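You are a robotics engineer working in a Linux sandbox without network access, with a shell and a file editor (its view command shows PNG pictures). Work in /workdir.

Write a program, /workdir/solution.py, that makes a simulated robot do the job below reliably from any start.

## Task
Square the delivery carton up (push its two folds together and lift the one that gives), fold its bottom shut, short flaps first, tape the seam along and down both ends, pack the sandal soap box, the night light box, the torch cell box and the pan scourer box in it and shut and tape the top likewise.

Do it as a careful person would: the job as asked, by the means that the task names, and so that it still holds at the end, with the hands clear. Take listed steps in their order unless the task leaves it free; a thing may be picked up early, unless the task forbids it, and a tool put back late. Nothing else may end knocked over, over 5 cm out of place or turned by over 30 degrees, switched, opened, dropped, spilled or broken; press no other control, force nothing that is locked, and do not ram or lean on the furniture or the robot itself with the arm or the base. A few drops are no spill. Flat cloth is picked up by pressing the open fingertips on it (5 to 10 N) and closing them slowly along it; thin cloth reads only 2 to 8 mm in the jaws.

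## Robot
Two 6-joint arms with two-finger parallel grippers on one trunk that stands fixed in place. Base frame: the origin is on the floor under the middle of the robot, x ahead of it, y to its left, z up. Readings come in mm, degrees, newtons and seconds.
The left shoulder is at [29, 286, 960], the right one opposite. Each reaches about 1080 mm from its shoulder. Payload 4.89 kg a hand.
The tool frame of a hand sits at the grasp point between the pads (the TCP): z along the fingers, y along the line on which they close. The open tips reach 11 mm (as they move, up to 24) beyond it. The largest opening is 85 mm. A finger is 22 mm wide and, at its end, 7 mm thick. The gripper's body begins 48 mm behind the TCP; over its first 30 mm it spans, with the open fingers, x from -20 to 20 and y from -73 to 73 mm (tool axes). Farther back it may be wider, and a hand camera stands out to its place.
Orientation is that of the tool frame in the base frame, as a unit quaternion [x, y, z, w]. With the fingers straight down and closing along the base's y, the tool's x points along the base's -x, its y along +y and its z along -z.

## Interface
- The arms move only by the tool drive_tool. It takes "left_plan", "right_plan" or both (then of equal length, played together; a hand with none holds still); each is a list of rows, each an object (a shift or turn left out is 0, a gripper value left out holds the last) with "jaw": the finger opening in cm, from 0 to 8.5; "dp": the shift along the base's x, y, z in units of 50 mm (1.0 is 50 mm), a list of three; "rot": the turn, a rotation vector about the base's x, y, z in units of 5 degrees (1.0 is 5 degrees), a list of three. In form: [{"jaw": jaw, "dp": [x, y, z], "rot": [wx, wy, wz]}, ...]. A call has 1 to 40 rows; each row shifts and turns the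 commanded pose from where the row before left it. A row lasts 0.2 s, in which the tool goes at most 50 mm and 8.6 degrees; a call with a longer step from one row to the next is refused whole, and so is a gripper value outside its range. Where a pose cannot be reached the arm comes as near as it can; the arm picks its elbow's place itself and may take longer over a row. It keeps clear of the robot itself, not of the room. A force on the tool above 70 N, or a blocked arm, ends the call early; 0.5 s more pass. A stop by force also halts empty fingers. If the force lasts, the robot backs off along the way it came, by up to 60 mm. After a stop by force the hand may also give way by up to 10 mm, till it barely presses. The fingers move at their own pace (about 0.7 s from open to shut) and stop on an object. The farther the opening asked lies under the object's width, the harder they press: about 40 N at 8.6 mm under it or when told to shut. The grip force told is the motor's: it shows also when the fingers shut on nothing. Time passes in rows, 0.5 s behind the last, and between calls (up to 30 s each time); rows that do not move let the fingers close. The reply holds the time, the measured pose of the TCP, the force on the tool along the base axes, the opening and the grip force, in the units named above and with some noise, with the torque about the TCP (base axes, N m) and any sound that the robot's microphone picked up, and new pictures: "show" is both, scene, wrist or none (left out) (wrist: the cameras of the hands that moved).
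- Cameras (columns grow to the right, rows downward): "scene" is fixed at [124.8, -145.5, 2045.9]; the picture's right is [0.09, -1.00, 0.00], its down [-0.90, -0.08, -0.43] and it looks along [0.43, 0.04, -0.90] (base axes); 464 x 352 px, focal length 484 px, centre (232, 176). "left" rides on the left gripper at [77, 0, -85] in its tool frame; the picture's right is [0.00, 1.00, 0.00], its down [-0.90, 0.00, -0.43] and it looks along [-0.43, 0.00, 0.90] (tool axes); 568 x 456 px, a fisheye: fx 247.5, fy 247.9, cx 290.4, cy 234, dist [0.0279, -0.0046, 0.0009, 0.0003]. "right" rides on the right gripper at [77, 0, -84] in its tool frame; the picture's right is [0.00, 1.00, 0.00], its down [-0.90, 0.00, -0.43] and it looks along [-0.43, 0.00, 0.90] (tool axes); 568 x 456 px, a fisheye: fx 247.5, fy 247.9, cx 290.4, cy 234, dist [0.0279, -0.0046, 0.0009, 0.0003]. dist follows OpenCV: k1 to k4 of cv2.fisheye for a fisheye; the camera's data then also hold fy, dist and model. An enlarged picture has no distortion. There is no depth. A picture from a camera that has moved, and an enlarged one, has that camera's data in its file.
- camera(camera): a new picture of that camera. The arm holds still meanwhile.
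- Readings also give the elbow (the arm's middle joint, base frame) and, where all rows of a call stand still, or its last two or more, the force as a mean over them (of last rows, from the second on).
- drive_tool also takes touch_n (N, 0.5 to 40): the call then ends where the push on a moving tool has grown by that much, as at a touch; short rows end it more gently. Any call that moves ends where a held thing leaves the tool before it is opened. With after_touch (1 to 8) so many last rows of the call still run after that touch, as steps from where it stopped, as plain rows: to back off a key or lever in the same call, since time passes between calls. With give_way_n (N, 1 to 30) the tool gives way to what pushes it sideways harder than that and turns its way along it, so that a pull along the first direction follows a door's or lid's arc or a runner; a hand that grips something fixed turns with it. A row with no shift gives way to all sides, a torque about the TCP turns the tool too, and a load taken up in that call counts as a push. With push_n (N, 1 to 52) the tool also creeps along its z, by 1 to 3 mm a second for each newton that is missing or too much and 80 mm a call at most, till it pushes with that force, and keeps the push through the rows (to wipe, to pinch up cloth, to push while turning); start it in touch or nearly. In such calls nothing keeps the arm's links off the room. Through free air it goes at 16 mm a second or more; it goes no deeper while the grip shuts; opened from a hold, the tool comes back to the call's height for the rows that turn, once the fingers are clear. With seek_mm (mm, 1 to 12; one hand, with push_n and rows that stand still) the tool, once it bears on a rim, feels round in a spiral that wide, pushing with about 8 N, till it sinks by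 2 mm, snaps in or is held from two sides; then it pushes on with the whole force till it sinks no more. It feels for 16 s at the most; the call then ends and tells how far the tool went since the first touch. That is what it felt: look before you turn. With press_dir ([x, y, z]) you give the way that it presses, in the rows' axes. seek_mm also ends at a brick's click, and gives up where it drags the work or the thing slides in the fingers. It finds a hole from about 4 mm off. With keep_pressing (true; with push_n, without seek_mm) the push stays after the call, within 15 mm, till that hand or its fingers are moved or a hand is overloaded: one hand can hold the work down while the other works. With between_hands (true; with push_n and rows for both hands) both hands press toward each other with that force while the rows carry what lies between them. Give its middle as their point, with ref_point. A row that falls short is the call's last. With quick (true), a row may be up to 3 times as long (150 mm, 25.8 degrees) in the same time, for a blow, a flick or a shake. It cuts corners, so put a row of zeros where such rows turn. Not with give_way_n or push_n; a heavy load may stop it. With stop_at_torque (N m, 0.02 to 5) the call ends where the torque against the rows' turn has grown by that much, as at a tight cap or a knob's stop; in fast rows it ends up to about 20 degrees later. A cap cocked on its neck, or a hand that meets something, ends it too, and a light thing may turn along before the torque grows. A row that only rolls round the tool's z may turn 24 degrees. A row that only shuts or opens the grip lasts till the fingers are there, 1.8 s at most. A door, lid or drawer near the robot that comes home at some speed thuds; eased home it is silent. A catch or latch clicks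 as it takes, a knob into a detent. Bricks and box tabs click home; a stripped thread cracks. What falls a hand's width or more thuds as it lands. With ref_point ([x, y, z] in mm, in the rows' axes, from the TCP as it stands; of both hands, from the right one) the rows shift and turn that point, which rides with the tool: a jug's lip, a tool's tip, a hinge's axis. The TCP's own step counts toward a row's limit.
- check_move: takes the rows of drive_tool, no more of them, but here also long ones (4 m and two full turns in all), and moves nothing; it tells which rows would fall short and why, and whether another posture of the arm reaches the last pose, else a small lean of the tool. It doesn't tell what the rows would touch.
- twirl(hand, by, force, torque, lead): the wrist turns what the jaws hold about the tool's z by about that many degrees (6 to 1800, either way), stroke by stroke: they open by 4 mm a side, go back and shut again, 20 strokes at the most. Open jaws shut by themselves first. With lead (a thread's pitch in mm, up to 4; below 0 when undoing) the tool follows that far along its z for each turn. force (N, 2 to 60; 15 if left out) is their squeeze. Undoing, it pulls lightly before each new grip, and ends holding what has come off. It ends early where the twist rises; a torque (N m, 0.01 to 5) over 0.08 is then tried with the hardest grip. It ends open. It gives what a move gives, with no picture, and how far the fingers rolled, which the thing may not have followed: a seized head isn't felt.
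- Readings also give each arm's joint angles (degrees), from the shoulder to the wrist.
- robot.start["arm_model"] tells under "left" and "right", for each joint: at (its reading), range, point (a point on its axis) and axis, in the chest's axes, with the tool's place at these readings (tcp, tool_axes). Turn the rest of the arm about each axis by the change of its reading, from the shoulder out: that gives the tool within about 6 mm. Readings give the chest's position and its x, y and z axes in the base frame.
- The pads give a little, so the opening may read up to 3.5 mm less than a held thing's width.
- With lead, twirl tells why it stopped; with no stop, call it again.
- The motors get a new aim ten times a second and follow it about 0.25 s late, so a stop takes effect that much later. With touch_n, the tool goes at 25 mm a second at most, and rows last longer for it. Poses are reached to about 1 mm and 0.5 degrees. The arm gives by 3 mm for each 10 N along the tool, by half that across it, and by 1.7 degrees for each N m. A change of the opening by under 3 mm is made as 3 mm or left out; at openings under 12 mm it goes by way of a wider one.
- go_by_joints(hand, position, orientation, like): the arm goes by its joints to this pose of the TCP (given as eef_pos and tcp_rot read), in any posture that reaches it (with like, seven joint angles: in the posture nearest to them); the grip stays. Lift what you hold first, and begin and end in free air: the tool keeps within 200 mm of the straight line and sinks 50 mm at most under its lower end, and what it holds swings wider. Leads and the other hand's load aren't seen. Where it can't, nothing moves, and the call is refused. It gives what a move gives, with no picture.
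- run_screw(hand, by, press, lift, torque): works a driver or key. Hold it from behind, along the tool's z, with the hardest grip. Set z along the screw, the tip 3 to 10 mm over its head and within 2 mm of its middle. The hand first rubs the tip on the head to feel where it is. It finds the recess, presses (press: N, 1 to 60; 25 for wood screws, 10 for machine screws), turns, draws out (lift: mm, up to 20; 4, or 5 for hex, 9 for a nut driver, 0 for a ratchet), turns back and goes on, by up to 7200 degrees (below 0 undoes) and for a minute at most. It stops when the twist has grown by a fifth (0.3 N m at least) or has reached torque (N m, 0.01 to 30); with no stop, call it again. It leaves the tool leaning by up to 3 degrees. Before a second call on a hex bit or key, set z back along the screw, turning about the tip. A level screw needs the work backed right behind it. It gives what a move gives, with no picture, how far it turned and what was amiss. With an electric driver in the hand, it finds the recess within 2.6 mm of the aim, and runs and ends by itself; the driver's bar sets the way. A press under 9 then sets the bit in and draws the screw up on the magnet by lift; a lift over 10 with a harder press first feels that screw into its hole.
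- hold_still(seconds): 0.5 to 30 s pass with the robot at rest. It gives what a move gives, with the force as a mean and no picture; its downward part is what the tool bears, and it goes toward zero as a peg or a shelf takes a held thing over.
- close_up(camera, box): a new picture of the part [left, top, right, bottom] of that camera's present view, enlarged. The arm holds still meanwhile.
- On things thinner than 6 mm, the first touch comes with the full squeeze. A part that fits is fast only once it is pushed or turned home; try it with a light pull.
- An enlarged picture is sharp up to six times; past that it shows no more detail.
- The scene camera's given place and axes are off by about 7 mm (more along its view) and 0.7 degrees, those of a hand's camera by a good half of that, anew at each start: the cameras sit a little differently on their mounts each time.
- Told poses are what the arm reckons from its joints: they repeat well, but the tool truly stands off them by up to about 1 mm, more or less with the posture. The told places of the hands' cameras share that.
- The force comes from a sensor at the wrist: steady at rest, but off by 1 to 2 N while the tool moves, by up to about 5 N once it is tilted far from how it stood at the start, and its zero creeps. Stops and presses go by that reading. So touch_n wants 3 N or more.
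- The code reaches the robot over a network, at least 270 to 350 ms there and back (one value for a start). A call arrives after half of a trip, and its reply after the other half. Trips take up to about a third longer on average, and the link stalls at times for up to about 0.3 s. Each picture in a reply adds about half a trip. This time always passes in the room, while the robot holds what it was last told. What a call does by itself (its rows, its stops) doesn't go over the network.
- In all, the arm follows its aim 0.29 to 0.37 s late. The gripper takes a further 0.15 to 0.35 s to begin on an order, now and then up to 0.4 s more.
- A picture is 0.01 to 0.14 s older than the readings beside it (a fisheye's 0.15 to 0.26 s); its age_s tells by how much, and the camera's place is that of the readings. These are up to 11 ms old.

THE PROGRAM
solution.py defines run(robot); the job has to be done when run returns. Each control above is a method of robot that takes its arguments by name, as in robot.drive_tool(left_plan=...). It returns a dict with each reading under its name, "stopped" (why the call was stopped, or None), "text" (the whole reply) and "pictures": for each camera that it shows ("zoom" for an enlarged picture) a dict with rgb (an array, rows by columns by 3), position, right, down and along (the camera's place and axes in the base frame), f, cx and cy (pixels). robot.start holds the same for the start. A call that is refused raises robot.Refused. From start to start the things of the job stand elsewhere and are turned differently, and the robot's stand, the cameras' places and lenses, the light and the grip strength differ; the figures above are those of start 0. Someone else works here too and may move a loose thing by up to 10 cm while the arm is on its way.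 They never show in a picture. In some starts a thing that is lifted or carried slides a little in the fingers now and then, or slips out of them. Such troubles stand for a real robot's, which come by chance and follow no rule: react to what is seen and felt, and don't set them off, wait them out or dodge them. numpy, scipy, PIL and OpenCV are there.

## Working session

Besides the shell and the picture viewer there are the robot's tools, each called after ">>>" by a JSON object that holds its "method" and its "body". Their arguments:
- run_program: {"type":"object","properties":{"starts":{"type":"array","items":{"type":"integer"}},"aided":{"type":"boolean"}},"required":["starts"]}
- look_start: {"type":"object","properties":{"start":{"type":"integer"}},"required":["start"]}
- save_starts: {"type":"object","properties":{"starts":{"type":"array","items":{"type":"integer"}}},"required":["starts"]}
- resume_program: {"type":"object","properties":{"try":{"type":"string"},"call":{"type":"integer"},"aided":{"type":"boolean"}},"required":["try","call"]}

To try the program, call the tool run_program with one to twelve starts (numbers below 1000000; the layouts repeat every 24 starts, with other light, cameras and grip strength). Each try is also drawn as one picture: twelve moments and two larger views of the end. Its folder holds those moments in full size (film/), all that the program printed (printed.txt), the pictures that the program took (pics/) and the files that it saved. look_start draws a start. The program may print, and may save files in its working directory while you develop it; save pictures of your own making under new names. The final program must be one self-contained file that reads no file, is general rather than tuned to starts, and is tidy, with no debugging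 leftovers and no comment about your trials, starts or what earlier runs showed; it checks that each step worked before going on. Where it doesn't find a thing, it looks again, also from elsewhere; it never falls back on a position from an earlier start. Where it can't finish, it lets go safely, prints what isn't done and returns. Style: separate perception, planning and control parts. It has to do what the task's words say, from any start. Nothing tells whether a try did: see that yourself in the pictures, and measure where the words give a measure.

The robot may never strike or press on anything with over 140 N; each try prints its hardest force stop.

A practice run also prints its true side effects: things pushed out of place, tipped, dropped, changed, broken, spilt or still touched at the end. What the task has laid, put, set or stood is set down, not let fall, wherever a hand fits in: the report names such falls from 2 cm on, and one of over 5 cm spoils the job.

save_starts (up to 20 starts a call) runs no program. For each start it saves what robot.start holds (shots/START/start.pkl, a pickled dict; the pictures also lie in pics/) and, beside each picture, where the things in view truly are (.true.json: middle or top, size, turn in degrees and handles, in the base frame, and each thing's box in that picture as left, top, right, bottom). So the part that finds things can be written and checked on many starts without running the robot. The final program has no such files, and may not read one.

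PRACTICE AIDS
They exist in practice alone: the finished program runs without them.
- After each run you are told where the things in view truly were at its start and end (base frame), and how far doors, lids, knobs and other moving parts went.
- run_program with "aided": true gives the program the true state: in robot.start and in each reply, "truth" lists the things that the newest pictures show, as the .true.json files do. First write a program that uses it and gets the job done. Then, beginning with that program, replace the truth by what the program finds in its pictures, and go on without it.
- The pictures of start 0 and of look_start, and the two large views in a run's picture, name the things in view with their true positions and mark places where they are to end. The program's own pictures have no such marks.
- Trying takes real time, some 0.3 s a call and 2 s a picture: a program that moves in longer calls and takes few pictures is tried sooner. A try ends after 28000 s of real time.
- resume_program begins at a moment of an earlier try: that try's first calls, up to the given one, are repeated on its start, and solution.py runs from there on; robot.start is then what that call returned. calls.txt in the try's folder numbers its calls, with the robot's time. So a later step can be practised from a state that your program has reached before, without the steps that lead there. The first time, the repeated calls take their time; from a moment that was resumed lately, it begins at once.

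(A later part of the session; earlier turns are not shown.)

```bash
cd /workdir && cat src/60_control.py; sed -n 1,300p src/70_job.py
```

```text
# ======================================================================================
# Control: the arms' moves
# ======================================================================================
def rows_between(a, b, step):
    """How many rows of at most `step` mm, and a turn to match, lead from one pose to another."""
    move, rotvec = difference(a, b)
    return max(np.linalg.norm(move) / step, np.linalg.norm(rotvec) / np.clip(step / 4, 3, 8.2))


class Arms:
    """Drives both tools along lists of poses and keeps the latest readings."""

    def __init__(self, robot):
        self.robot, self.reply = robot, robot.start
        self.aim = {hand: self.measured(hand) for hand in HANDS}
        self.jaw = {hand: 85.0 for hand in HANDS}
        self.carrying = set()
        self.sounds = ""

    def measured(self, hand):
        pose = shift(self.reply[f"{hand}_eef_pos"])
        pose[:3, :3] = Rotation.from_quat(self.reply[f"{hand}_tcp_rot"]).as_matrix()
        return pose

    def force(self, hand):
        return np.array(self.reply[f"{hand}_ft_force"], float)

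    def width(self, hand):
        return self.reply[f"{hand}_width"]

    def grips(self, hand):
        return self.reply[f"{hand}_finger_force"] > 5 and self.width(hand) > 12

    def picture(self, camera):
        return self.robot.camera(camera=camera)["pictures"][camera]

    def wait(self, seconds):
        self.reply = self.robot.hold_still(seconds=seconds)

    def set_jaws(self, **jaws):
        self.jaw.update(jaws)
        self.move({hand: self.aim[hand][None] for hand in jaws}, settle=2)

    def nudge(self, step=10, touch=None, **shifts):
        return self.move({hand: moved(self.aim[hand][None], by) for hand, by in shifts.items()}, step, touch, settle=2)

    def move(self, paths, step=25, touch=None, settle=0):
        """Take the hands through their poses, in step with each other. Returns whether a touch ended it."""
        rows, goal_of_row = {hand: [] for hand in paths}, []
        for k in range(max(map(len, paths.values()))):
            goals = {hand: path[min(k, len(path) - 1)] for hand, path in paths.items()}
            count = max(1, math.ceil(max(rows_between(self.aim[hand], goals[hand], step) for hand in paths)))
            for hand, goal in goals.items():
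                move, rotvec = difference(self.aim[hand], goal)
                rows[hand] += [self._row(hand, move / count, rotvec / count)] * count
            self.aim.update(goals)
            goal_of_row += [k] * count
        for hand in paths:
            rows[hand] += [self._row(hand, 0 * Z, 0 * Z)] * settle
        goal_of_row += goal_of_row[-1:] * settle
        for first in range(0, len(goal_of_row), 40):
            stop = self._drive({hand: plan[first:first + 40] for hand, plan in rows.items()}, touch)
            if stop and "held thing left" in stop:
                row, hand = re.search(r"row (\d+) \((\w+) hand", stop).groups()
                if hand in self.carrying:
                    raise Failed(f"what the {hand} hand held has slipped out")
                k = goal_of_row[min(first + int(row), len(goal_of_row)) - 1]
                return self.move({hand: path[min(k, len(path) - 1):] for hand, path in paths.items()}, step, touch, settle)
            if stop and touch and "changed by" in stop:
                return True
            if stop:
                raise Failed(stop)
        for hand in paths:
            if rows_between(self.aim[hand], self.measured(hand), 30) > 1:
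                self.forget_aims()
                raise Failed(f"the {hand} hand did not get where it was sent")
        return False

    def glide(self, paths, step):
        """Follow a dense way through free air in as few rows as its speed allows."""
        kept, last = [], 0
        for k in range(1, len(paths["left"])):
            if k - 1 > last and max(rows_between(path[last], path[k], step) for path in paths.values()) > 1:
                last = k - 1
                kept.append(last)
        self.move({hand: path[kept + [-1]] for hand, path in paths.items()}, step, settle=2)

    def forget_aims(self, hands=HANDS):
        """Go on from where the tools are, as the robot does after a stop."""
        self.aim.update({hand: self.measured(hand) for hand in hands})

    def press_down(self, hand, force, unloaded):
        """Lower a hand until it presses with about `force`; `unloaded` is the reading in free air. Returns how far it went."""
        top = self.aim[hand][2, 3]
        for _ in range(8):
            missing = force - (self.force(hand) - unloaded)[2]
            if missing < 3:
                return top - self.aim[hand][2, 3]
            self.nudge(3, **{hand: -Z * min(missing / 3, 5)})
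        raise Failed(f"the {hand} hand finds nothing firm to press on")

    def _row(self, hand, move, rotvec):
        return {"jaw": float(self.jaw[hand]) / 10, "dp": (move / 50).tolist(), "rot": (rotvec / 5).tolist()}

    def _drive(self, rows, touch):
        options = {"touch_n": touch} if touch else {}
        self.reply = self.robot.drive_tool(**{f"{hand}_plan": plan for hand, plan in rows.items()}, **options)
        self.sounds += " ".join(re.findall(r"heard:.*", self.reply["text"]))
        stop = self.reply["stopped"] or " ".join(re.findall(r".*out of reach.*", self.reply["text"]))
        if stop:
            self.forget_aims()
        return stop


class Roller:
    """Rolls the gun along legs of its track, pressed on with a steady force.

    The arm is a spring, much softer across the gun than along it, so the roller is sent that much too deep.
    What the force readings show to be amiss is kept as an offset for the legs that follow.
    """
    GIVE_ALONG, GIVE_ACROSS, SAG = 0.45, 1.5, 5.0

    def __init__(self, arms, frame, grip, unloaded):
        """`unloaded` holds the force readings in free air at the first and at the last lean."""
        self.arms, self.frame, self.grip, self.unloaded = arms, frame, grip, unloaded
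        self.offset = np.zeros(3)

    def _drive(self, leg, step):
        """Returns the force at the leg's end, and by how much the arm gives there for each newton."""
        along = leaning(leg.leans - 10, X)
        across = np.cross(-Y, along)
        give = sum(softness * axis * dot(axis, leg.normals)[:, None]
                   for softness, axis in ((self.GIVE_ALONG, along), (self.GIVE_ACROSS, across)))
        sag = self.SAG * across * (sind(leg.leans) - sind(START_LEAN))
        poses = gun_poses(leg._replace(points=leg.points + self.offset - leg.forces * give + sag), self.grip)
        self.arms.move(dict(right=self.frame @ poses), step, settle=3)
        share = (leg.leans[-1, 0] - START_LEAN) / (END_LEAN - START_LEAN)
        load = (self.arms.force("right") - (1 - share) * self.unloaded[0] - share * self.unloaded[1]) @ self.frame[:3, :3]
        normal = leg.normals[-1]
        lodged = max(abs(load @ np.cross(Y, normal)) - 5, 0)  # a roller that drags behind a step must be eased too
        return load @ normal + 2 * lodged, give[-1] @ normal

    def roll(self, leg, step=6, correct=True):
        """Roll one leg and, at its end, set the force right. Returns the force with which it arrived."""
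        felt, give = self._drive(leg, step)
        on_arrival = felt
        for _ in range(6 * correct):
            excess = felt - leg.forces[-1, 0]
            if abs(excess) < 0.15 * leg.forces[-1, 0]:
                break
            self.offset += leg.normals[-1] * np.clip(0.8 * excess * give, -5, 5)
            if np.linalg.norm(self.offset) > 22 or self.arms.width("right") > 27:
                raise Failed("the roller does not meet the carton where it should")
            felt, give = self._drive(Leg(*(part[-1:] for part in leg)), 3)
        return on_arrival


# ======================================================================================
# The job
# ======================================================================================
SURVEY = [{"left": (560, 120, 1150, 180), "right": (560, -440, 1150, 180)},
          {"left": (580, 0, 1090, 90), "right": (580, -340, 1090, 270)},
          {"left": (580, 0, 1090, 250), "right": (580, -360, 1090, 110)}]
WORK_YAWS = np.arange(-100, -19, 10)
Hold = namedtuple("Hold", "thing grip")
TRIES = 4


class NoPlace(Failed):
    """A thing cannot be brought to any place that suits what is to be done."""


class Worker:
    """Looking, travelling and approaching: what all steps of the job have in common."""

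    def __init__(self, robot):
        self.arms, self.scene = Arms(robot), Scene()
        self.cameras = {name: Camera() for name in (*HANDS, "scene")}
        self.held, self.fallen = {}, None
        self.reserved = {}  # places that are kept free for the gun
        self.failures = 0  # of the step in hand

    @property
    def wanted_room(self):
        return 6 + 8 * self.failures

    def space(self, handled=None):
        kept = [] if handled is self.scene.gun else self.reserved.values()
        return Space(self.scene, handled, [apply(planar(place, self.scene.height), solid) for place in kept for solid in GUN_BULK])

    def look(self, cameras):
        return [View(self.arms.picture(name), self.cameras[name]) for name in cameras]

    def glance_round(self, thing, views):
        """Whether views of a thing show that one of its neighbours has been moved."""
        scene, in_hand = self.scene, [hold.thing for hold in self.held.values()]
        return scene.glance([other for other in (scene.gun, scene.tray, *scene.boxes)
                             if other.place is not None and other not in (thing, *in_hand)], views)

    def take(self, hand, thing, grip):
        self.held[hand] = Hold(thing, grip)
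        self.arms.carrying.add(hand)

    def check_hold(self, hand):
        if not self.arms.grips(hand):
            raise Failed(f"the {self.held[hand].thing.name} has slipped out")

    def forget_hold(self, hand):
        del self.held[hand]
        self.arms.carrying.discard(hand)

    def release(self, hand, jaw):
        self.forget_hold(hand)
        self.arms.set_jaws(**{hand: jaw})

    def note_fall(self):
        """What has left the fingers lies somewhere under the hand now."""
        self.arms.wait(1)
        for hand, (thing, grip) in list(self.held.items()):
            if not self.arms.grips(hand):
                self.forget_hold(hand)
                self.fallen, thing.place = thing, place_of(self.arms.measured(hand) @ np.linalg.inv(grip))

    def travel(self, goals, jaws=None, keep=()):
        """Bring hands through free air to their goals. A hand with none goes to rest, unless it is to `keep` still."""
        arms = self.arms
        goals = {**REST, **{hand: arms.aim[hand] for hand in keep}, **goals}
        jaws = {hand: jaw for hand, jaw in (jaws or {}).items() if hand not in self.held}
        widest = {hand: max(jaws.get(hand, 0), min(arms.width(hand), 85)) for hand in HANDS}
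        loads = {hand: load_of(hold.thing.balls, hold.grip) for hand, hold in self.held.items()}
        way = Space(self.scene, absent=[hold.thing for hold in self.held.values()]).route(arms.aim, goals, widest, loads, keep)
        arms.jaw.update(jaws)
        arms.glide(way, 36 if self.held else 48)
        arms.forget_aims([hand for hand in HANDS if hand not in keep])

    def survey_views(self, offset=0 * Z):
        """Pictures of the whole table, from above all that stands on it."""
        arms, views = self.arms, []
        for stations in SURVEY:
            goals = {hand: pose_of(station[:3] + offset, heading(station[3]), -Z) for hand, station in stations.items()}
            if self.scene.table.place is None:
                arms.glide(overhead_way(arms.aim, goals), 48)
            else:
                self.travel(goals, dict(left=85, right=85))
            views += self.look(HANDS)
        return views

    def view_from(self, distance, **lookouts):
        """Pictures taken by hands, each of its own point and from one of its azimuths."""
        space, goals = self.space(), {}
        for hand, (target, azimuths) in lookouts.items():
            plan, margin = space.best(lookout_options(hand, target, distance, azimuths), np.eye(4), self.arms.aim)
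            if margin > 5:
                goals[hand] = plan.phases["hover"][hand][0]
                space.idle[hand] = arm_body(hand, goals[hand], 85)
        self.travel(goals, dict(left=85, right=85))
        return self.look(goals)

    def inspect(self, thing):
        """Find a thing anew, from farther and farther off. Returns how far it has moved."""
        scene, views = self.scene, []
        hands = HANDS if thing is scene.carton else ["right" if thing is scene.gun else "left"]
        hands = [hand for hand in hands if hand not in self.held]
        target = apply(scene.pose(thing), np.vstack(thing.solids())).mean(0)
        for distance, azimuths in ((330, (135, 110, 160, 80)), (430, (80, 110, 50, 160))):
            views += self.view_from(distance, **{hand: (target, -SIDES[hand] * np.array(azimuths)) for hand in hands})
            if len(views) > (thing is scene.carton):
                shifted = scene.follow(thing, views)
                if shifted is not None:
                    self.glance_round(thing, views)
                    return shifted
        if not scene.discover(thing, self.survey_views()):
            raise Failed(f"the {thing.name} is not to be seen")
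        return math.inf

    def seek_fallen(self):
        """Find what has fallen, looking first from the side on which the carton does not hide it."""
        scene, thing, views = self.scene, self.fallen, []
        spot = scene.pose(thing)[:3, 3]
        away = math.degrees(math.atan2(*(thing.place - scene.carton.place)[1::-1]))
        for distance, bearings in ((380, (60, 85, 30, 110)), (480, (110, 80, 140, 170))):
            sides = away + np.outer((1, -1), bearings) * np.sign(cosd(away))
            views += self.view_from(distance, left=(spot, sides[0]), right=(spot, sides[1]))
            found = len(views) > 1 and scene.rediscover(thing, views)
            if found:
                break
        if thing in scene.boxes and scene.over_carton(thing):
            thing.place = None
        elif not found and not scene.rediscover(thing, self.survey_views()):
            raise Failed(f"the {thing.name} has fallen out of sight")
        self.fallen = None

    def choose(self, thing, options):
        plan, margin = self.space(thing).best(options, self.scene.pose(thing), self.arms.aim)
        if margin < -6:
            raise Failed(f"there is no room to work on the {thing.name}")
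        return plan

    def approach(self, thing, options):
        """Hover over a thing and make sure that it is still there. `options` makes the manoeuvres to choose from."""
        trusted = False
        for _ in range(5):
            plan = self.choose(thing, options())
            self.travel({hand: poses[0] for hand, poses in plan.phases["hover"].items()}, plan.jaws)
            views = self.look(plan.phases["hover"])
            shifted = 0 if trusted else self.scene.confirm(thing, views)
            if shifted is None:
                trusted = self.inspect(thing) < UNMOVED
            elif shifted <= UNMOVED and not self.glance_round(thing, views):
                again = self.choose(thing, options())
                if all(rows_between(poses[0], self.arms.aim[hand], 25) < 1 for hand, poses in again.phases["hover"].items()):
                    return again
                return plan
        raise Failed(f"the {thing.name} does not keep still")

    def find_place(self, thing, places, solids, wishes, gap, way_there, least=3):
        """The best place for a thing to which one of the manoeuvres `way_there(target)` can bring it.

        A wish is a list of steps that are to be done there, with `least` room; a later wish is a humbler one.
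        """
        space, pose = self.space(thing), self.scene.pose(thing)
        for steps in wishes:
            enough = max(least, 3 if steps is wishes[-1] else SCANT)
            for place, margin in itertools.islice(space.ranked_places(places, solids, steps, gap), 60):
                target = self.scene.way_to(thing, place)
                if margin > enough and space.best(way_there(target), pose)[1] > (0 if steps is wishes[-1] else 5):
                    return place
        raise NoPlace(f"there is no place to work on the {thing.name}")

    def back_off(self):
        """Raise the hands clear of whatever they were at, as far as the shelf lets them."""
        arms = self.arms
        arms.forget_aims()
        if self.scene.table.place is None:
            return
        overhead = Space(self.scene, absent=[thing for thing in self.scene.things() if thing is not self.scene.table])
        for height in (20, 40, 60):
            lifts = {}
            for (hand, aim), way in itertools.product(arms.aim.items(), (Z, Z - X)):
                if aim[2, 3] < 1150 and overhead.margin(arm_body(hand, shift(height * way) @ aim, 85), touching=True) > 0:
                    lifts.setdefault(hand, height * way)
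            if lifts:
                arms.nudge(15, touch=30, **lifts)


class Job(Worker):
    def __init__(self, robot):
        super().__init__(robot)
        self.troubles = (Failed, robot.Refused)
        self.middle = LYING  # the height of the middle of the carton's walls
        self.bend = 0  # how many times the short flaps have been bent on this end of the carton
        self.strip_laid = False  # and not looked at yet
        self.gun_home = None  # where the gun belongs while it is parked elsewhere

    @property
    def rim(self):
        return self.middle + HALF_WALL

    def steps(self):
        def shutting(end):
            return [(f"fold the {end} shut", self.shut_flaps), (f"tape the {end}", self.tape_seam)]

        return [("find the things", self.find_things), ("make the tape gun ready", self.ready_gun),
                ("square the carton up", self.square_up), ("stand the carton up", self.stand_up), *shutting("bottom"),
                ("lay the carton on its side", self.lay_down), ("set the carton on its bottom", self.set_upright),
                ("open the top", self.splay_flaps),
                *[(f"pack the {box.name}", functools.partial(self.pack, box)) for box in self.scene.boxes],
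                *shutting("top"), ("put the tape gun back", self.return_gun), ("clear the hands", lambda: self.travel({}))]

    # ---- finding ----
    def find_things(self):
        scene, views = self.scene, []
        drawn_in = {hand: X * min(0, 560 - aim[0, 3]) for hand, aim in self.arms.aim.items()}  # from under the shelf
        self.arms.move({hand: moved(aim[None], drawn_in[hand], drawn_in[hand] + Z * (1150 - aim[2, 3]))
                        for hand, aim in self.arms.aim.items()}, 30)
        for offset in (0 * Z, -80 * Y + 60 * Z, -90 * X + 90 * Y):
            scene.table.place = None
            views += self.survey_views(offset)
            views += self.look(["scene"])
            missing = scene.survey(views)
            if not missing:
                break
        else:
            raise Failed("not to be seen: " + ", ".join(thing.name for thing in missing))
        on_table = scene.room_on_table(apply(scene.pose(scene.carton), FEELING_SPOTS)) > 40
        plan = self.choose(scene.carton, feeling_options(FEELING_SPOTS[on_table]))
        (hand, ready), = plan.phases["ready"].items()
        self.travel({hand: plan.phases["hover"][hand][0]}, plan.jaws)
        self.arms.move({hand: ready}, 20, settle=2)
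        if not self.arms.nudge(2, touch=4, **{hand: -45 * Z}):
            raise Failed("the table is not where it seemed to be")
        self.arms.wait(0.5)
        scene.correct_height(self.arms.measured(hand)[2, 3] - tip_length(60), views)
        self.arms.move(plan.phases["hover"])

    # ---- squaring ----
    def make_room(self):
        """Slide the flat carton to where it can be squared, if it does not lie there already."""
        arms, scene, carton = self.arms, self.scene, self.scene.carton
        steps = [squaring_options(FLAT)]

        def options(target):
            return self.space(carton).paired(dragging_steps(target), scene.pose(carton))

        gun_aside = False
        for _ in range(5):
            room = self.space(carton).room_for(steps, scene.pose(carton))
            if room > self.wanted_room:
                return
            places = places_near(carton.place, 180, 20, np.arange(-130, -29, 10), FLAT_MIDDLE)
            try:
                place = self.find_place(carton, places, carton.solids(), [steps], 10, options, room + 5)
            except NoPlace:
                if room > 0 or gun_aside:
                    return
                self.park_gun(100)
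                gun_aside = True
                continue
            plan = self.approach(carton, lambda: options(scene.way_to(carton, place)))
            unloaded = {hand: arms.force(hand) for hand in HANDS}
            arms.move({hand: poses[:1] for hand, poses in plan.phases["press"].items()})
            arms.move(plan.phases["press"], 3, settle=2)
            sunk = {hand: arms.press_down(hand, 7, unloaded[hand]) for hand in HANDS}
            arms.move({hand: shift(-sunk[hand] * Z) @ poses for hand, poses in plan.phases["drag"].items()}, 7)
            arms.move(plan.phases["leave"])
            carton.place = place
            self.inspect(carton)
        raise Failed("the flat carton does not slide")

    def square_up(self):
        arms, carton = self.arms, self.scene.carton
        if len(carton.form):
            self.inspect(carton)
        angle = carton.form[0] if len(carton.form) else FLAT
        if angle < STILL_FLAT:
            self.make_room()
        plan = self.approach(carton, lambda: squaring_options(angle))
        if arms.move(plan.phases["ready"], 12, touch=15):
            raise Failed("a hand met something beside the carton")
        carton.become([("card", tube_shape)], [90], [20], others=[[FLAT], [30], [60]])
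        arms.move(plan.phases["squeeze"], 4)
        if arms.move(plan.phases["lift"], 6, touch=30):
            raise Failed("neither fold gives")
        arms.move(plan.phases["let go"], 15)
        arms.move(plan.phases["bend"], 7)
        arms.wait(20)
        arms.move(plan.phases["leave"], 12)
        corner = np.linalg.inv(self.scene.pose(carton)) @ plan.phases["lift"]["left"][-1] @ [-11, 0, tip_length(60), 1]
        carton.place = carton.place + (corner[0] + 117) * heading(carton.place[2])
        self.inspect(carton)
        if abs(carton.form[0] - 90) > 5:
            raise Failed("the carton does not stay square")

    # ---- turning the carton ----
    def bring(self, steps, later=()):
        """Move the carton, if need be, to where these steps can be done, and if possible the later ones too."""
        carton = self.scene.carton
```

```bash
cd /workdir && sed -n 300,720p src/70_job.py
```

```text
        carton = self.scene.carton
        room = self.space(carton).room_for(steps, self.scene.pose(carton))
        if room < self.wanted_room:
            with contextlib.suppress(NoPlace):
                self.carry(0, self.middle, carton.solids(), [[*later, *steps], steps][not later:], room + 5)
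                self.inspect(carton)

    def turn_carton(self, turns, middle, solids, wishes):
        """Give the carton a quarter turn that leaves its walls' middle at the height `middle`, unless that is done."""
        if self.middle == middle:
            return
        with contextlib.suppress(NoPlace):  # a fallen gun that cannot be reached yet may be once the carton is turned
            self.fetch_gun()
        try:
            self.carry(turns, middle, solids, wishes)
        except NoPlace:
            self.bring(carrying_steps(self.middle, np.eye(4), middle, turns))
            self.carry(turns, middle, solids, wishes)

    def carry(self, turns, middle, solids, wishes, least=3, aside=0):
        """Clamp the carton between the hands, turn it and set it down at the best place for what follows.

        Of equally good places, that is the nearest to where it stands, shifted by `aside`.
        """
        arms, scene, carton = self.arms, self.scene, self.scene.carton

        def options(target):
            return self.space(carton).paired(carrying_steps(self.middle, target, middle, turns), scene.pose(carton))

        places = places_near(carton.place + aside, 250, 25, WORK_YAWS)
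        wishes = [steps + landing_steps(middle, turns) for steps in wishes]
        place = self.find_place(carton, places, solids, wishes, 25, options, least)
        plan = self.approach(carton, lambda: options(scene.way_to(carton, place)))

        def squeeze(along):
            return (arms.force("right") - arms.force("left") - unloaded) @ along / 2

        if arms.move({hand: poses[:1] for hand, poses in plan.phases["near"].items()}, touch=12, settle=2):
            raise Failed("a hand met something beside the carton")
        unloaded = arms.force("right") - arms.force("left")
        arms.move(plan.phases["near"], 6)
        arms.move(plan.phases["squeeze"], 2, settle=2)
        if squeeze(heading(carton.place[2])) < 8:
            arms.move({hand: poses[::-1] for hand, poses in plan.phases["near"].items()}, 8)
            raise Failed("the hands have no hold on the carton")
        arms.move(plan.phases["carry"], 14)
        arms.move(plan.phases["lower"], 8)
        arms.move(plan.phases["release"], 5)
        arms.move(plan.phases["leave"])
        carton.place, carton.views, self.middle = place, [], middle

    def stand_up(self):
        folding, taping = folding_steps(RIM_ON_FLAPS), taping_steps(RIM_ON_FLAPS)
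        self.turn_carton(1, ON_FLAPS, standing_shape(RIM_ON_FLAPS, 0, 0, 0, 0), [taping + folding, folding, []])
        self.expect_flaps(0, 0)

    def lay_down(self):
        self.turn_carton(-1, LYING, lying_shape(1), [carrying_steps(LYING, np.eye(4), ON_BOTTOM, -1), []])
        self.scene.carton.become([("card", lying_shape(1))])
        self.inspect(self.scene.carton)

    def set_upright(self):
        if self.gun_home is not None:
            self.reserved["home"] = self.gun_home
        packing = [splaying_options(RIM_ON_BOTTOM)] + self.packing_steps(self.scene.boxes) + folding_steps(RIM_ON_BOTTOM)
        self.turn_carton(-1, ON_BOTTOM, standing_shape(RIM_ON_BOTTOM, 0, 0, -25, -25), [taping_steps(RIM_ON_BOTTOM) + packing, packing, []])
        self.bend = 0
        self.expect_flaps(0, 0)

    # ---- the flaps ----
    def assume_flaps(self, short, long):
        self.scene.carton.become([("card", functools.partial(standing_shape, self.rim))], [short, short, long, long], [4, 4, 8, 8])

    def expect_flaps(self, short, long):
        """Look at the standing carton, whose flaps should be near these angles. Returns the long flaps' angles."""
        self.assume_flaps(short, long)
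        self.inspect(self.scene.carton)
        return self.scene.carton.form[2:]

    def splay_flaps(self):
        self.bring([splaying_options(self.rim)], self.packing_steps(self.scene.boxes))
        plan = self.approach(self.scene.carton, lambda: splaying_options(self.rim))
        if self.arms.move(plan.phases["ready"], 15, touch=12) or self.arms.move(plan.phases["bend"], 6, touch=20):
            raise Failed("the long flaps do not give")
        self.arms.wait(4)
        self.arms.move(plan.phases["leave"], 20)
        if self.expect_flaps(0, -24).max() > -12:
            raise Failed("the long flaps have sprung back")

    def shut_flaps(self):
        arms, carton = self.arms, self.scene.carton
        self.bring(folding_steps(self.rim), taping_steps(self.rim))
        long = carton.form[2:].mean()
        plan = self.approach(carton, lambda: short_folding_options(self.rim, min(153 + 3 * self.bend, 160)))
        self.bend += 1
        if arms.move(plan.phases["ready"], 15, touch=12) or arms.move(plan.phases["fold"], 8, touch=25):
            raise Failed("the short flaps do not give")
        arms.move(plan.phases["bend"], 5, touch=16)
        arms.wait(min(12 * self.bend, 30))
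        arms.move(plan.phases["leave"], 20)
        self.expect_flaps(90, long)

        plan = self.approach(carton, lambda: long_folding_options(self.rim))
        if arms.move(plan.phases["ready"], 15, touch=12) or arms.move(plan.phases["begin"], 8, touch=18):
            arms.move({hand: poses[::-1] for hand, poses in plan.phases["ready"].items()}, 15)
            raise Failed("the short flaps are in the long ones' way")
        arms.move(plan.phases["fold"], 6, touch=25)
        arms.wait(8)
        arms.move(plan.phases["leave"], 20)
        if self.expect_flaps(90, 53).min() < 35:
            raise Failed("the long flaps have sprung back")

    # ---- the tape gun ----
    def grip_gun(self, options):
        arms, gun = self.arms, self.scene.gun
        plan = self.approach(gun, options)
        if arms.move(plan.phases["reach"], 12, touch=12):
            raise Failed("the fingers met something by the tape gun")
        arms.set_jaws(right=0)
        if not 15 < arms.width("right") < 26:
            arms.set_jaws(right=50)
            raise Failed("the fingers missed the tape gun's handle")
        self.take("right", gun, np.linalg.inv(self.scene.pose(gun)) @ arms.aim["right"])
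        self.reserved.setdefault("rest", gun.place)
        return plan

    def pick_gun(self):
        plan = self.grip_gun(lambda: gun_handling_options([TAPING_GRIP]))
        self.arms.move(plan.phases["lift"], 15, settle=2)
        self.check_gun()

    def see_gun(self):
        """See how the gun sits in the fingers now. Returns its grip, or None."""
        self.check_hold("right")
        grip = gun_in_hand(self.look(["right"]), self.arms.measured("right"), self.held["right"].grip)
        if grip is not None:
            self.take("right", self.scene.gun, grip)
        return grip

    def check_gun(self):
        if self.see_gun() is None:
            raise Failed("the tape gun sits askew in the fingers")
        return self.held["right"].grip

    def put_gun(self):
        """Lay the gun down where it was taken from."""
        arms, gun, place = self.arms, self.scene.gun, self.reserved["rest"]
        frame = planar(place, self.scene.height)
        self.travel(dict(right=shift(110 * Z) @ frame @ self.held["right"].grip))
        self.see_gun()
        down = frame @ self.held["right"].grip
        arms.move(dict(right=moved(down[None], 110 * Z, 25 * Z)), 20, settle=2)
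        arms.move(dict(right=moved(down[None], -4 * Z)), 2.5, touch=4)
        gun.place, gun.views = np.array(place), []
        del self.reserved["rest"]
        self.release("right", 50)
        arms.nudge(20, right=90 * Z - 25 * heading(place[2]))

    def fetch_gun(self):
        """Bring a gun that has fallen back to where it lay, the right way up."""
        scene, gun = self.scene, self.scene.gun
        if "rest" not in self.reserved:
            return
        rest = self.reserved["rest"]
        if rows_between(np.eye(4), scene.way_to(gun, rest), 30) < 1 and not gun.upside_down:
            del self.reserved["rest"]
            return
        fit_for_rest = [grip for grip in FETCHING_GRIPS if self.room_at_gun([grip], rest) > 0] or [TAPING_GRIP]
        grips = FETCHING_GRIPS if gun.upside_down else fit_for_rest
        apart = (scene.carton.place - gun.place) * (X + Y)
        if self.room_at_gun(grips, gun.place) < 3 and np.linalg.norm(apart) < 300:
            with contextlib.suppress(NoPlace):
                self.carry(0, self.middle, scene.carton.solids(), [[]], aside=350 * unit(apart) - apart)
                self.inspect(scene.carton)
                self.inspect(gun)
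        if self.room_at_gun(grips, gun.place) < 3:
            self.free_gun(grips, 15)
        plan = self.grip_gun(lambda: gun_handling_options(grips))
        self.arms.move(plan.phases["lift"], 8, settle=2)
        if gun.upside_down:
            self.spin_gun(fit_for_rest)
        self.put_gun()

    def spin_gun(self, new_grips):
        arms, gun = self.arms, self.scene.gun
        plan, margin = self.space(gun).best(gun_spinning_options(self.held["right"].grip, new_grips), np.eye(4), arms.aim)
        if margin < -6:
            raise Failed("there is no room to turn the tape gun over")
        self.travel({hand: poses[0] for hand, poses in plan.phases["hover"].items()}, plan.jaws)
        frame = arms.aim["right"] @ np.linalg.inv(self.held["right"].grip)
        self.hand_over(plan.phases["reach"], "right", frame)
        arms.move(plan.phases["stand back"], 15)
        arms.move(plan.phases["spin"], 20, settle=2)
        gun.roll_over()
        self.hand_over(plan.phases["take"], "left", frame)
        arms.move(plan.phases["leave"], 15)

    def hand_over(self, reach, giver, frame):
        """The other hand takes the gun, whose frame is `frame`."""
        taker, = reach
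        self.arms.move(reach, 5, settle=2)
        self.arms.set_jaws(**{taker: 0})
        if not self.arms.grips(taker):
            self.arms.set_jaws(**{taker: 50})
            raise Failed("the fingers missed the tape gun's handle")
        self.release(giver, 50)
        self.take(taker, self.scene.gun, np.linalg.inv(frame) @ self.arms.aim[taker])

    def slide_gun(self, place):
        gun = self.scene.gun
        plan = self.grip_gun(lambda: gun_sliding_options(gun.bulk, self.scene.way_to(gun, place)))
        if self.arms.move(plan.phases["slide"], 5, touch=15):
            raise Failed("the tape gun does not slide")
        gun.place, gun.views = np.array(place), []
        self.release("right", 50)
        self.arms.move(plan.phases["leave"], 20)

    def free_gun(self, grips, gap):
        """Slide the gun to where the arm can take it with one of these grips and it lies `gap` clear of everything."""
        gun = self.scene.gun
        places = places_near(gun.place, 240, 20, gun.place[2] + np.arange(-45, 46, 15))
        sliding = functools.partial(gun_sliding_options, gun.bulk)
        self.slide_gun(self.find_place(gun, places, gun.bulk, [[gun_handling_options(grips)]], gap, sliding))

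    def park_gun(self, gap):
        self.free_gun([TAPING_GRIP], gap)
        former = self.reserved.pop("rest")
        if self.gun_home is None:
            self.gun_home = former

    def room_at_gun(self, grips, place):
        return self.space(self.scene.gun).room_for([gun_handling_options(grips)], planar(place, self.scene.height))

    def ready_gun(self):
        self.fetch_gun()
        if self.room_at_gun([TAPING_GRIP], self.scene.gun.place) < 3:
            self.park_gun(35)

    def return_gun(self):
        self.fetch_gun()
        if self.gun_home is not None:
            self.slide_gun(self.gun_home)
            self.reserved.clear()
            self.gun_home = None

    # ---- taping ----
    def tape_seam(self):
        if not self.strip_laid:
            self.ready_gun()
            self.bring(taping_steps(self.rim))
            self.pick_gun()
            self.strip_laid = self.lay_tape() or self.failures > 0
            self.put_gun()
        if not self.strip_laid:
            raise Failed("the tape may not stick all along")
        bare = self.untaped_stretches()
        self.strip_laid = False
        if bare:
            raise Failed("the tape is missing on " + " and ".join(bare))

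    def untaped_stretches(self):
        carton = self.scene.carton
        ends = apply(self.scene.pose(carton), grid((-HALF_LENGTH, HALF_LENGTH), [0], [self.rim]))
        azimuths = carton.place[2] + np.array([0, -20, 20, -40, 40])
        views = self.view_from(290, left=(ends[0], azimuths + 180), right=(ends[1], azimuths))
        if self.scene.follow(carton, views) is None:
            self.inspect(carton)
        return untaped(views, self.scene.pose(carton), self.rim)

    def lay_tape(self):
        """Returns whether the roller kept pressing, and the tape stayed whole, all the way."""
        arms, carton, track = self.arms, self.scene.carton, roller_track(self.rim)
        grip = self.held["right"].grip
        self.travel(dict(right=(shift(90 * Z) @ self.scene.pose(carton) @ gun_poses(track["over"], grip))[0]))
        arms.wait(0.6)
        unloaded_at_end = arms.force("right")
        self.approach(carton, lambda: tape_start_options(self.rim, grip))
        grip = self.check_gun()
        plan = self.choose(carton, tape_start_options(self.rim, grip))
        frame, unloaded = self.scene.pose(carton), arms.force("left")
        arms.move(plan.phases["hold"], 10, settle=2)
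        arms.press_down("left", 22, unloaded)
        arms.move(plan.phases["ready"], 15, settle=4)
        roller = Roller(arms, frame, grip, (arms.force("right"), unloaded_at_end))
        arms.sounds = ""
        roller.roll(track["press"])
        forces = [roller.roll(track[leg]) for leg in ("up", "onto", "near third")]
        arms.move(plan.phases["let go"], 15)
        self.assume_flaps(90, 90)
        self.travel({}, keep=["right"])
        forces += [roller.roll(track[leg]) for leg in ("middle third", "far third")]

        plan = self.choose(carton, tape_end_options(self.rim, grip))
        self.travel(dict(left=plan.phases["hover"]["left"][0]), plan.jaws, keep=["right"])
        unloaded = arms.force("left")
        arms.move(plan.phases["hold"], 10, settle=2)
        arms.press_down("left", 25, unloaded)
        roller.roll(track["over"], 4)
        forces += [roller.roll(track[leg], 4) for leg in ("half down", "down")]
        whole, arms.sounds = "snap" not in arms.sounds, ""
        for tip in CUT_TIPS:
            if "snap" not in arms.sounds:
                roller.roll(track["cut", tip], correct=False)
        arms.nudge(6, right=-25 * frame[:3, 0])
        arms.move(plan.phases["away"], 15)
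        arms.move(plan.phases["let go"], 15)
        return whole and min(forces) > 4

    # ---- packing ----
    def picking_hands(self, box):
        margins = {hand: self.space(box).best(picking_options(box.goods, hand), self.scene.pose(box))[1] for hand in HANDS}
        return [hand for hand in HANDS if margins[hand] > min(0, max(margins.values()) - 3)]

    def packing_steps(self, boxes):
        placing = [placing_options(box.goods, self.picking_hands(box)) for box in boxes if box.place is not None]
        return placing + [pushing_options(box.goods) for box in boxes if box.material is TORCH_CELLS]

    def pack(self, box):
        self.bring(self.packing_steps([box]), self.packing_steps(self.scene.boxes))
        if box.place is not None:
            self.place_box(box, self.pick_box(box))
        if box.material is TORCH_CELLS:
            self.push_box(box)
        self.inspect(self.scene.carton)

    def pick_box(self, box):
        """Returns the hand that took it."""
        arms, goods = self.arms, box.goods
        hand, = self.choose(self.scene.carton, placing_options(goods, self.picking_hands(box))).jaws
        plan = self.approach(box, lambda: picking_options(goods, hand))
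        if arms.move(plan.phases["reach"], 10, touch=8):
            raise Failed(f"the fingers met something by the {box.name}")
        arms.set_jaws(**{hand: goods.size[1] - 5})
        if not arms.grips(hand):
            arms.set_jaws(**plan.jaws)
            raise Failed(f"the fingers missed the {box.name}")
        self.take(hand, box, box_grip(goods))
        arms.move(plan.phases["lift"], 15)
        return hand

    def place_box(self, box, hand):
        arms = self.arms
        plan = self.approach(self.scene.carton, lambda: placing_options(box.goods, [hand]))
        self.check_hold(hand)
        if arms.move(plan.phases["enter"], 12, touch=6):
            raise Failed(f"the {box.name} does not go in")
        arms.move(plan.phases["lower"], 3, touch=4)
        if arms.aim[hand][2, 3] - plan.phases["lower"][hand][-1, 2, 3] > 15 and not self.failures:
            raise Failed(f"the {box.name} does not go all the way down")
        box.place = None
        self.release(hand, plan.jaws[hand])
        arms.move(plan.phases["leave"], 20)

    def push_box(self, box):
        plan = self.approach(self.scene.carton, lambda: pushing_options(box.goods))
        if not self.arms.move(plan.phases["enter"], 12, touch=6):
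            self.arms.move(plan.phases["push"], 4, touch=8)
            self.arms.move(plan.phases["leave"], 20)
        elif self.failures < TRIES - 1:
            raise Failed(f"the {box.name} is not where it was put")
        else:
            self.arms.move(plan.phases["hover"], 20)

    # ---- when a step goes wrong ----
    def put_back(self):
        """Return what the hands hold to where it was taken from."""
        for hand, hold in list(self.held.items()):
            if hold.thing is self.scene.gun and hand == "right":
                self.put_gun()
            else:
                self.travel({hand: shift(120 * Z) @ self.scene.pose(hold.thing) @ hold.grip})
                self.set_down(hand)

    def set_down(self, hand):
        """Lower what a hand holds until it rests on something, and let go."""
        arms = self.arms
        arms.nudge(5, touch=5, **{hand: Z * (self.scene.height - arms.aim[hand][2, 3])})
        self.release(hand, min(arms.width(hand) + 18, 85))
        arms.nudge(20, **{hand: 100 * Z})

    def attempt(self, name, step):
        """Do a step, beginning anew with empty hands where it goes wrong. Returns whether it is done."""
        for failures in range(TRIES):
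            self.failures = failures
            try:
                if failures:
                    self.note_fall()
                    self.back_off()
                    self.put_back()
                if self.fallen:
                    self.seek_fallen()
                step()
                return True
            except self.troubles as trouble:
                print(f"Could not {name}: {trouble}")
        return False

    def give_up(self):
        """Leave all things set down and the hands clear, as far as that can be done."""
        for step in (self.note_fall, self.back_off, self.put_back, lambda: [self.set_down(hand) for hand in list(self.held)],
                     self.return_gun, lambda: self.travel({})):
            with contextlib.suppress(*self.troubles):
                step()


def run(robot):
    job = Job(robot)
    steps = job.steps()
    for done, (name, step) in enumerate(steps):
        if not job.attempt(name, step):
            job.give_up()
            print("Not done:", "; ".join(name for name, _ in steps[done:]))
            return
    print("The carton is packed and taped.")
```

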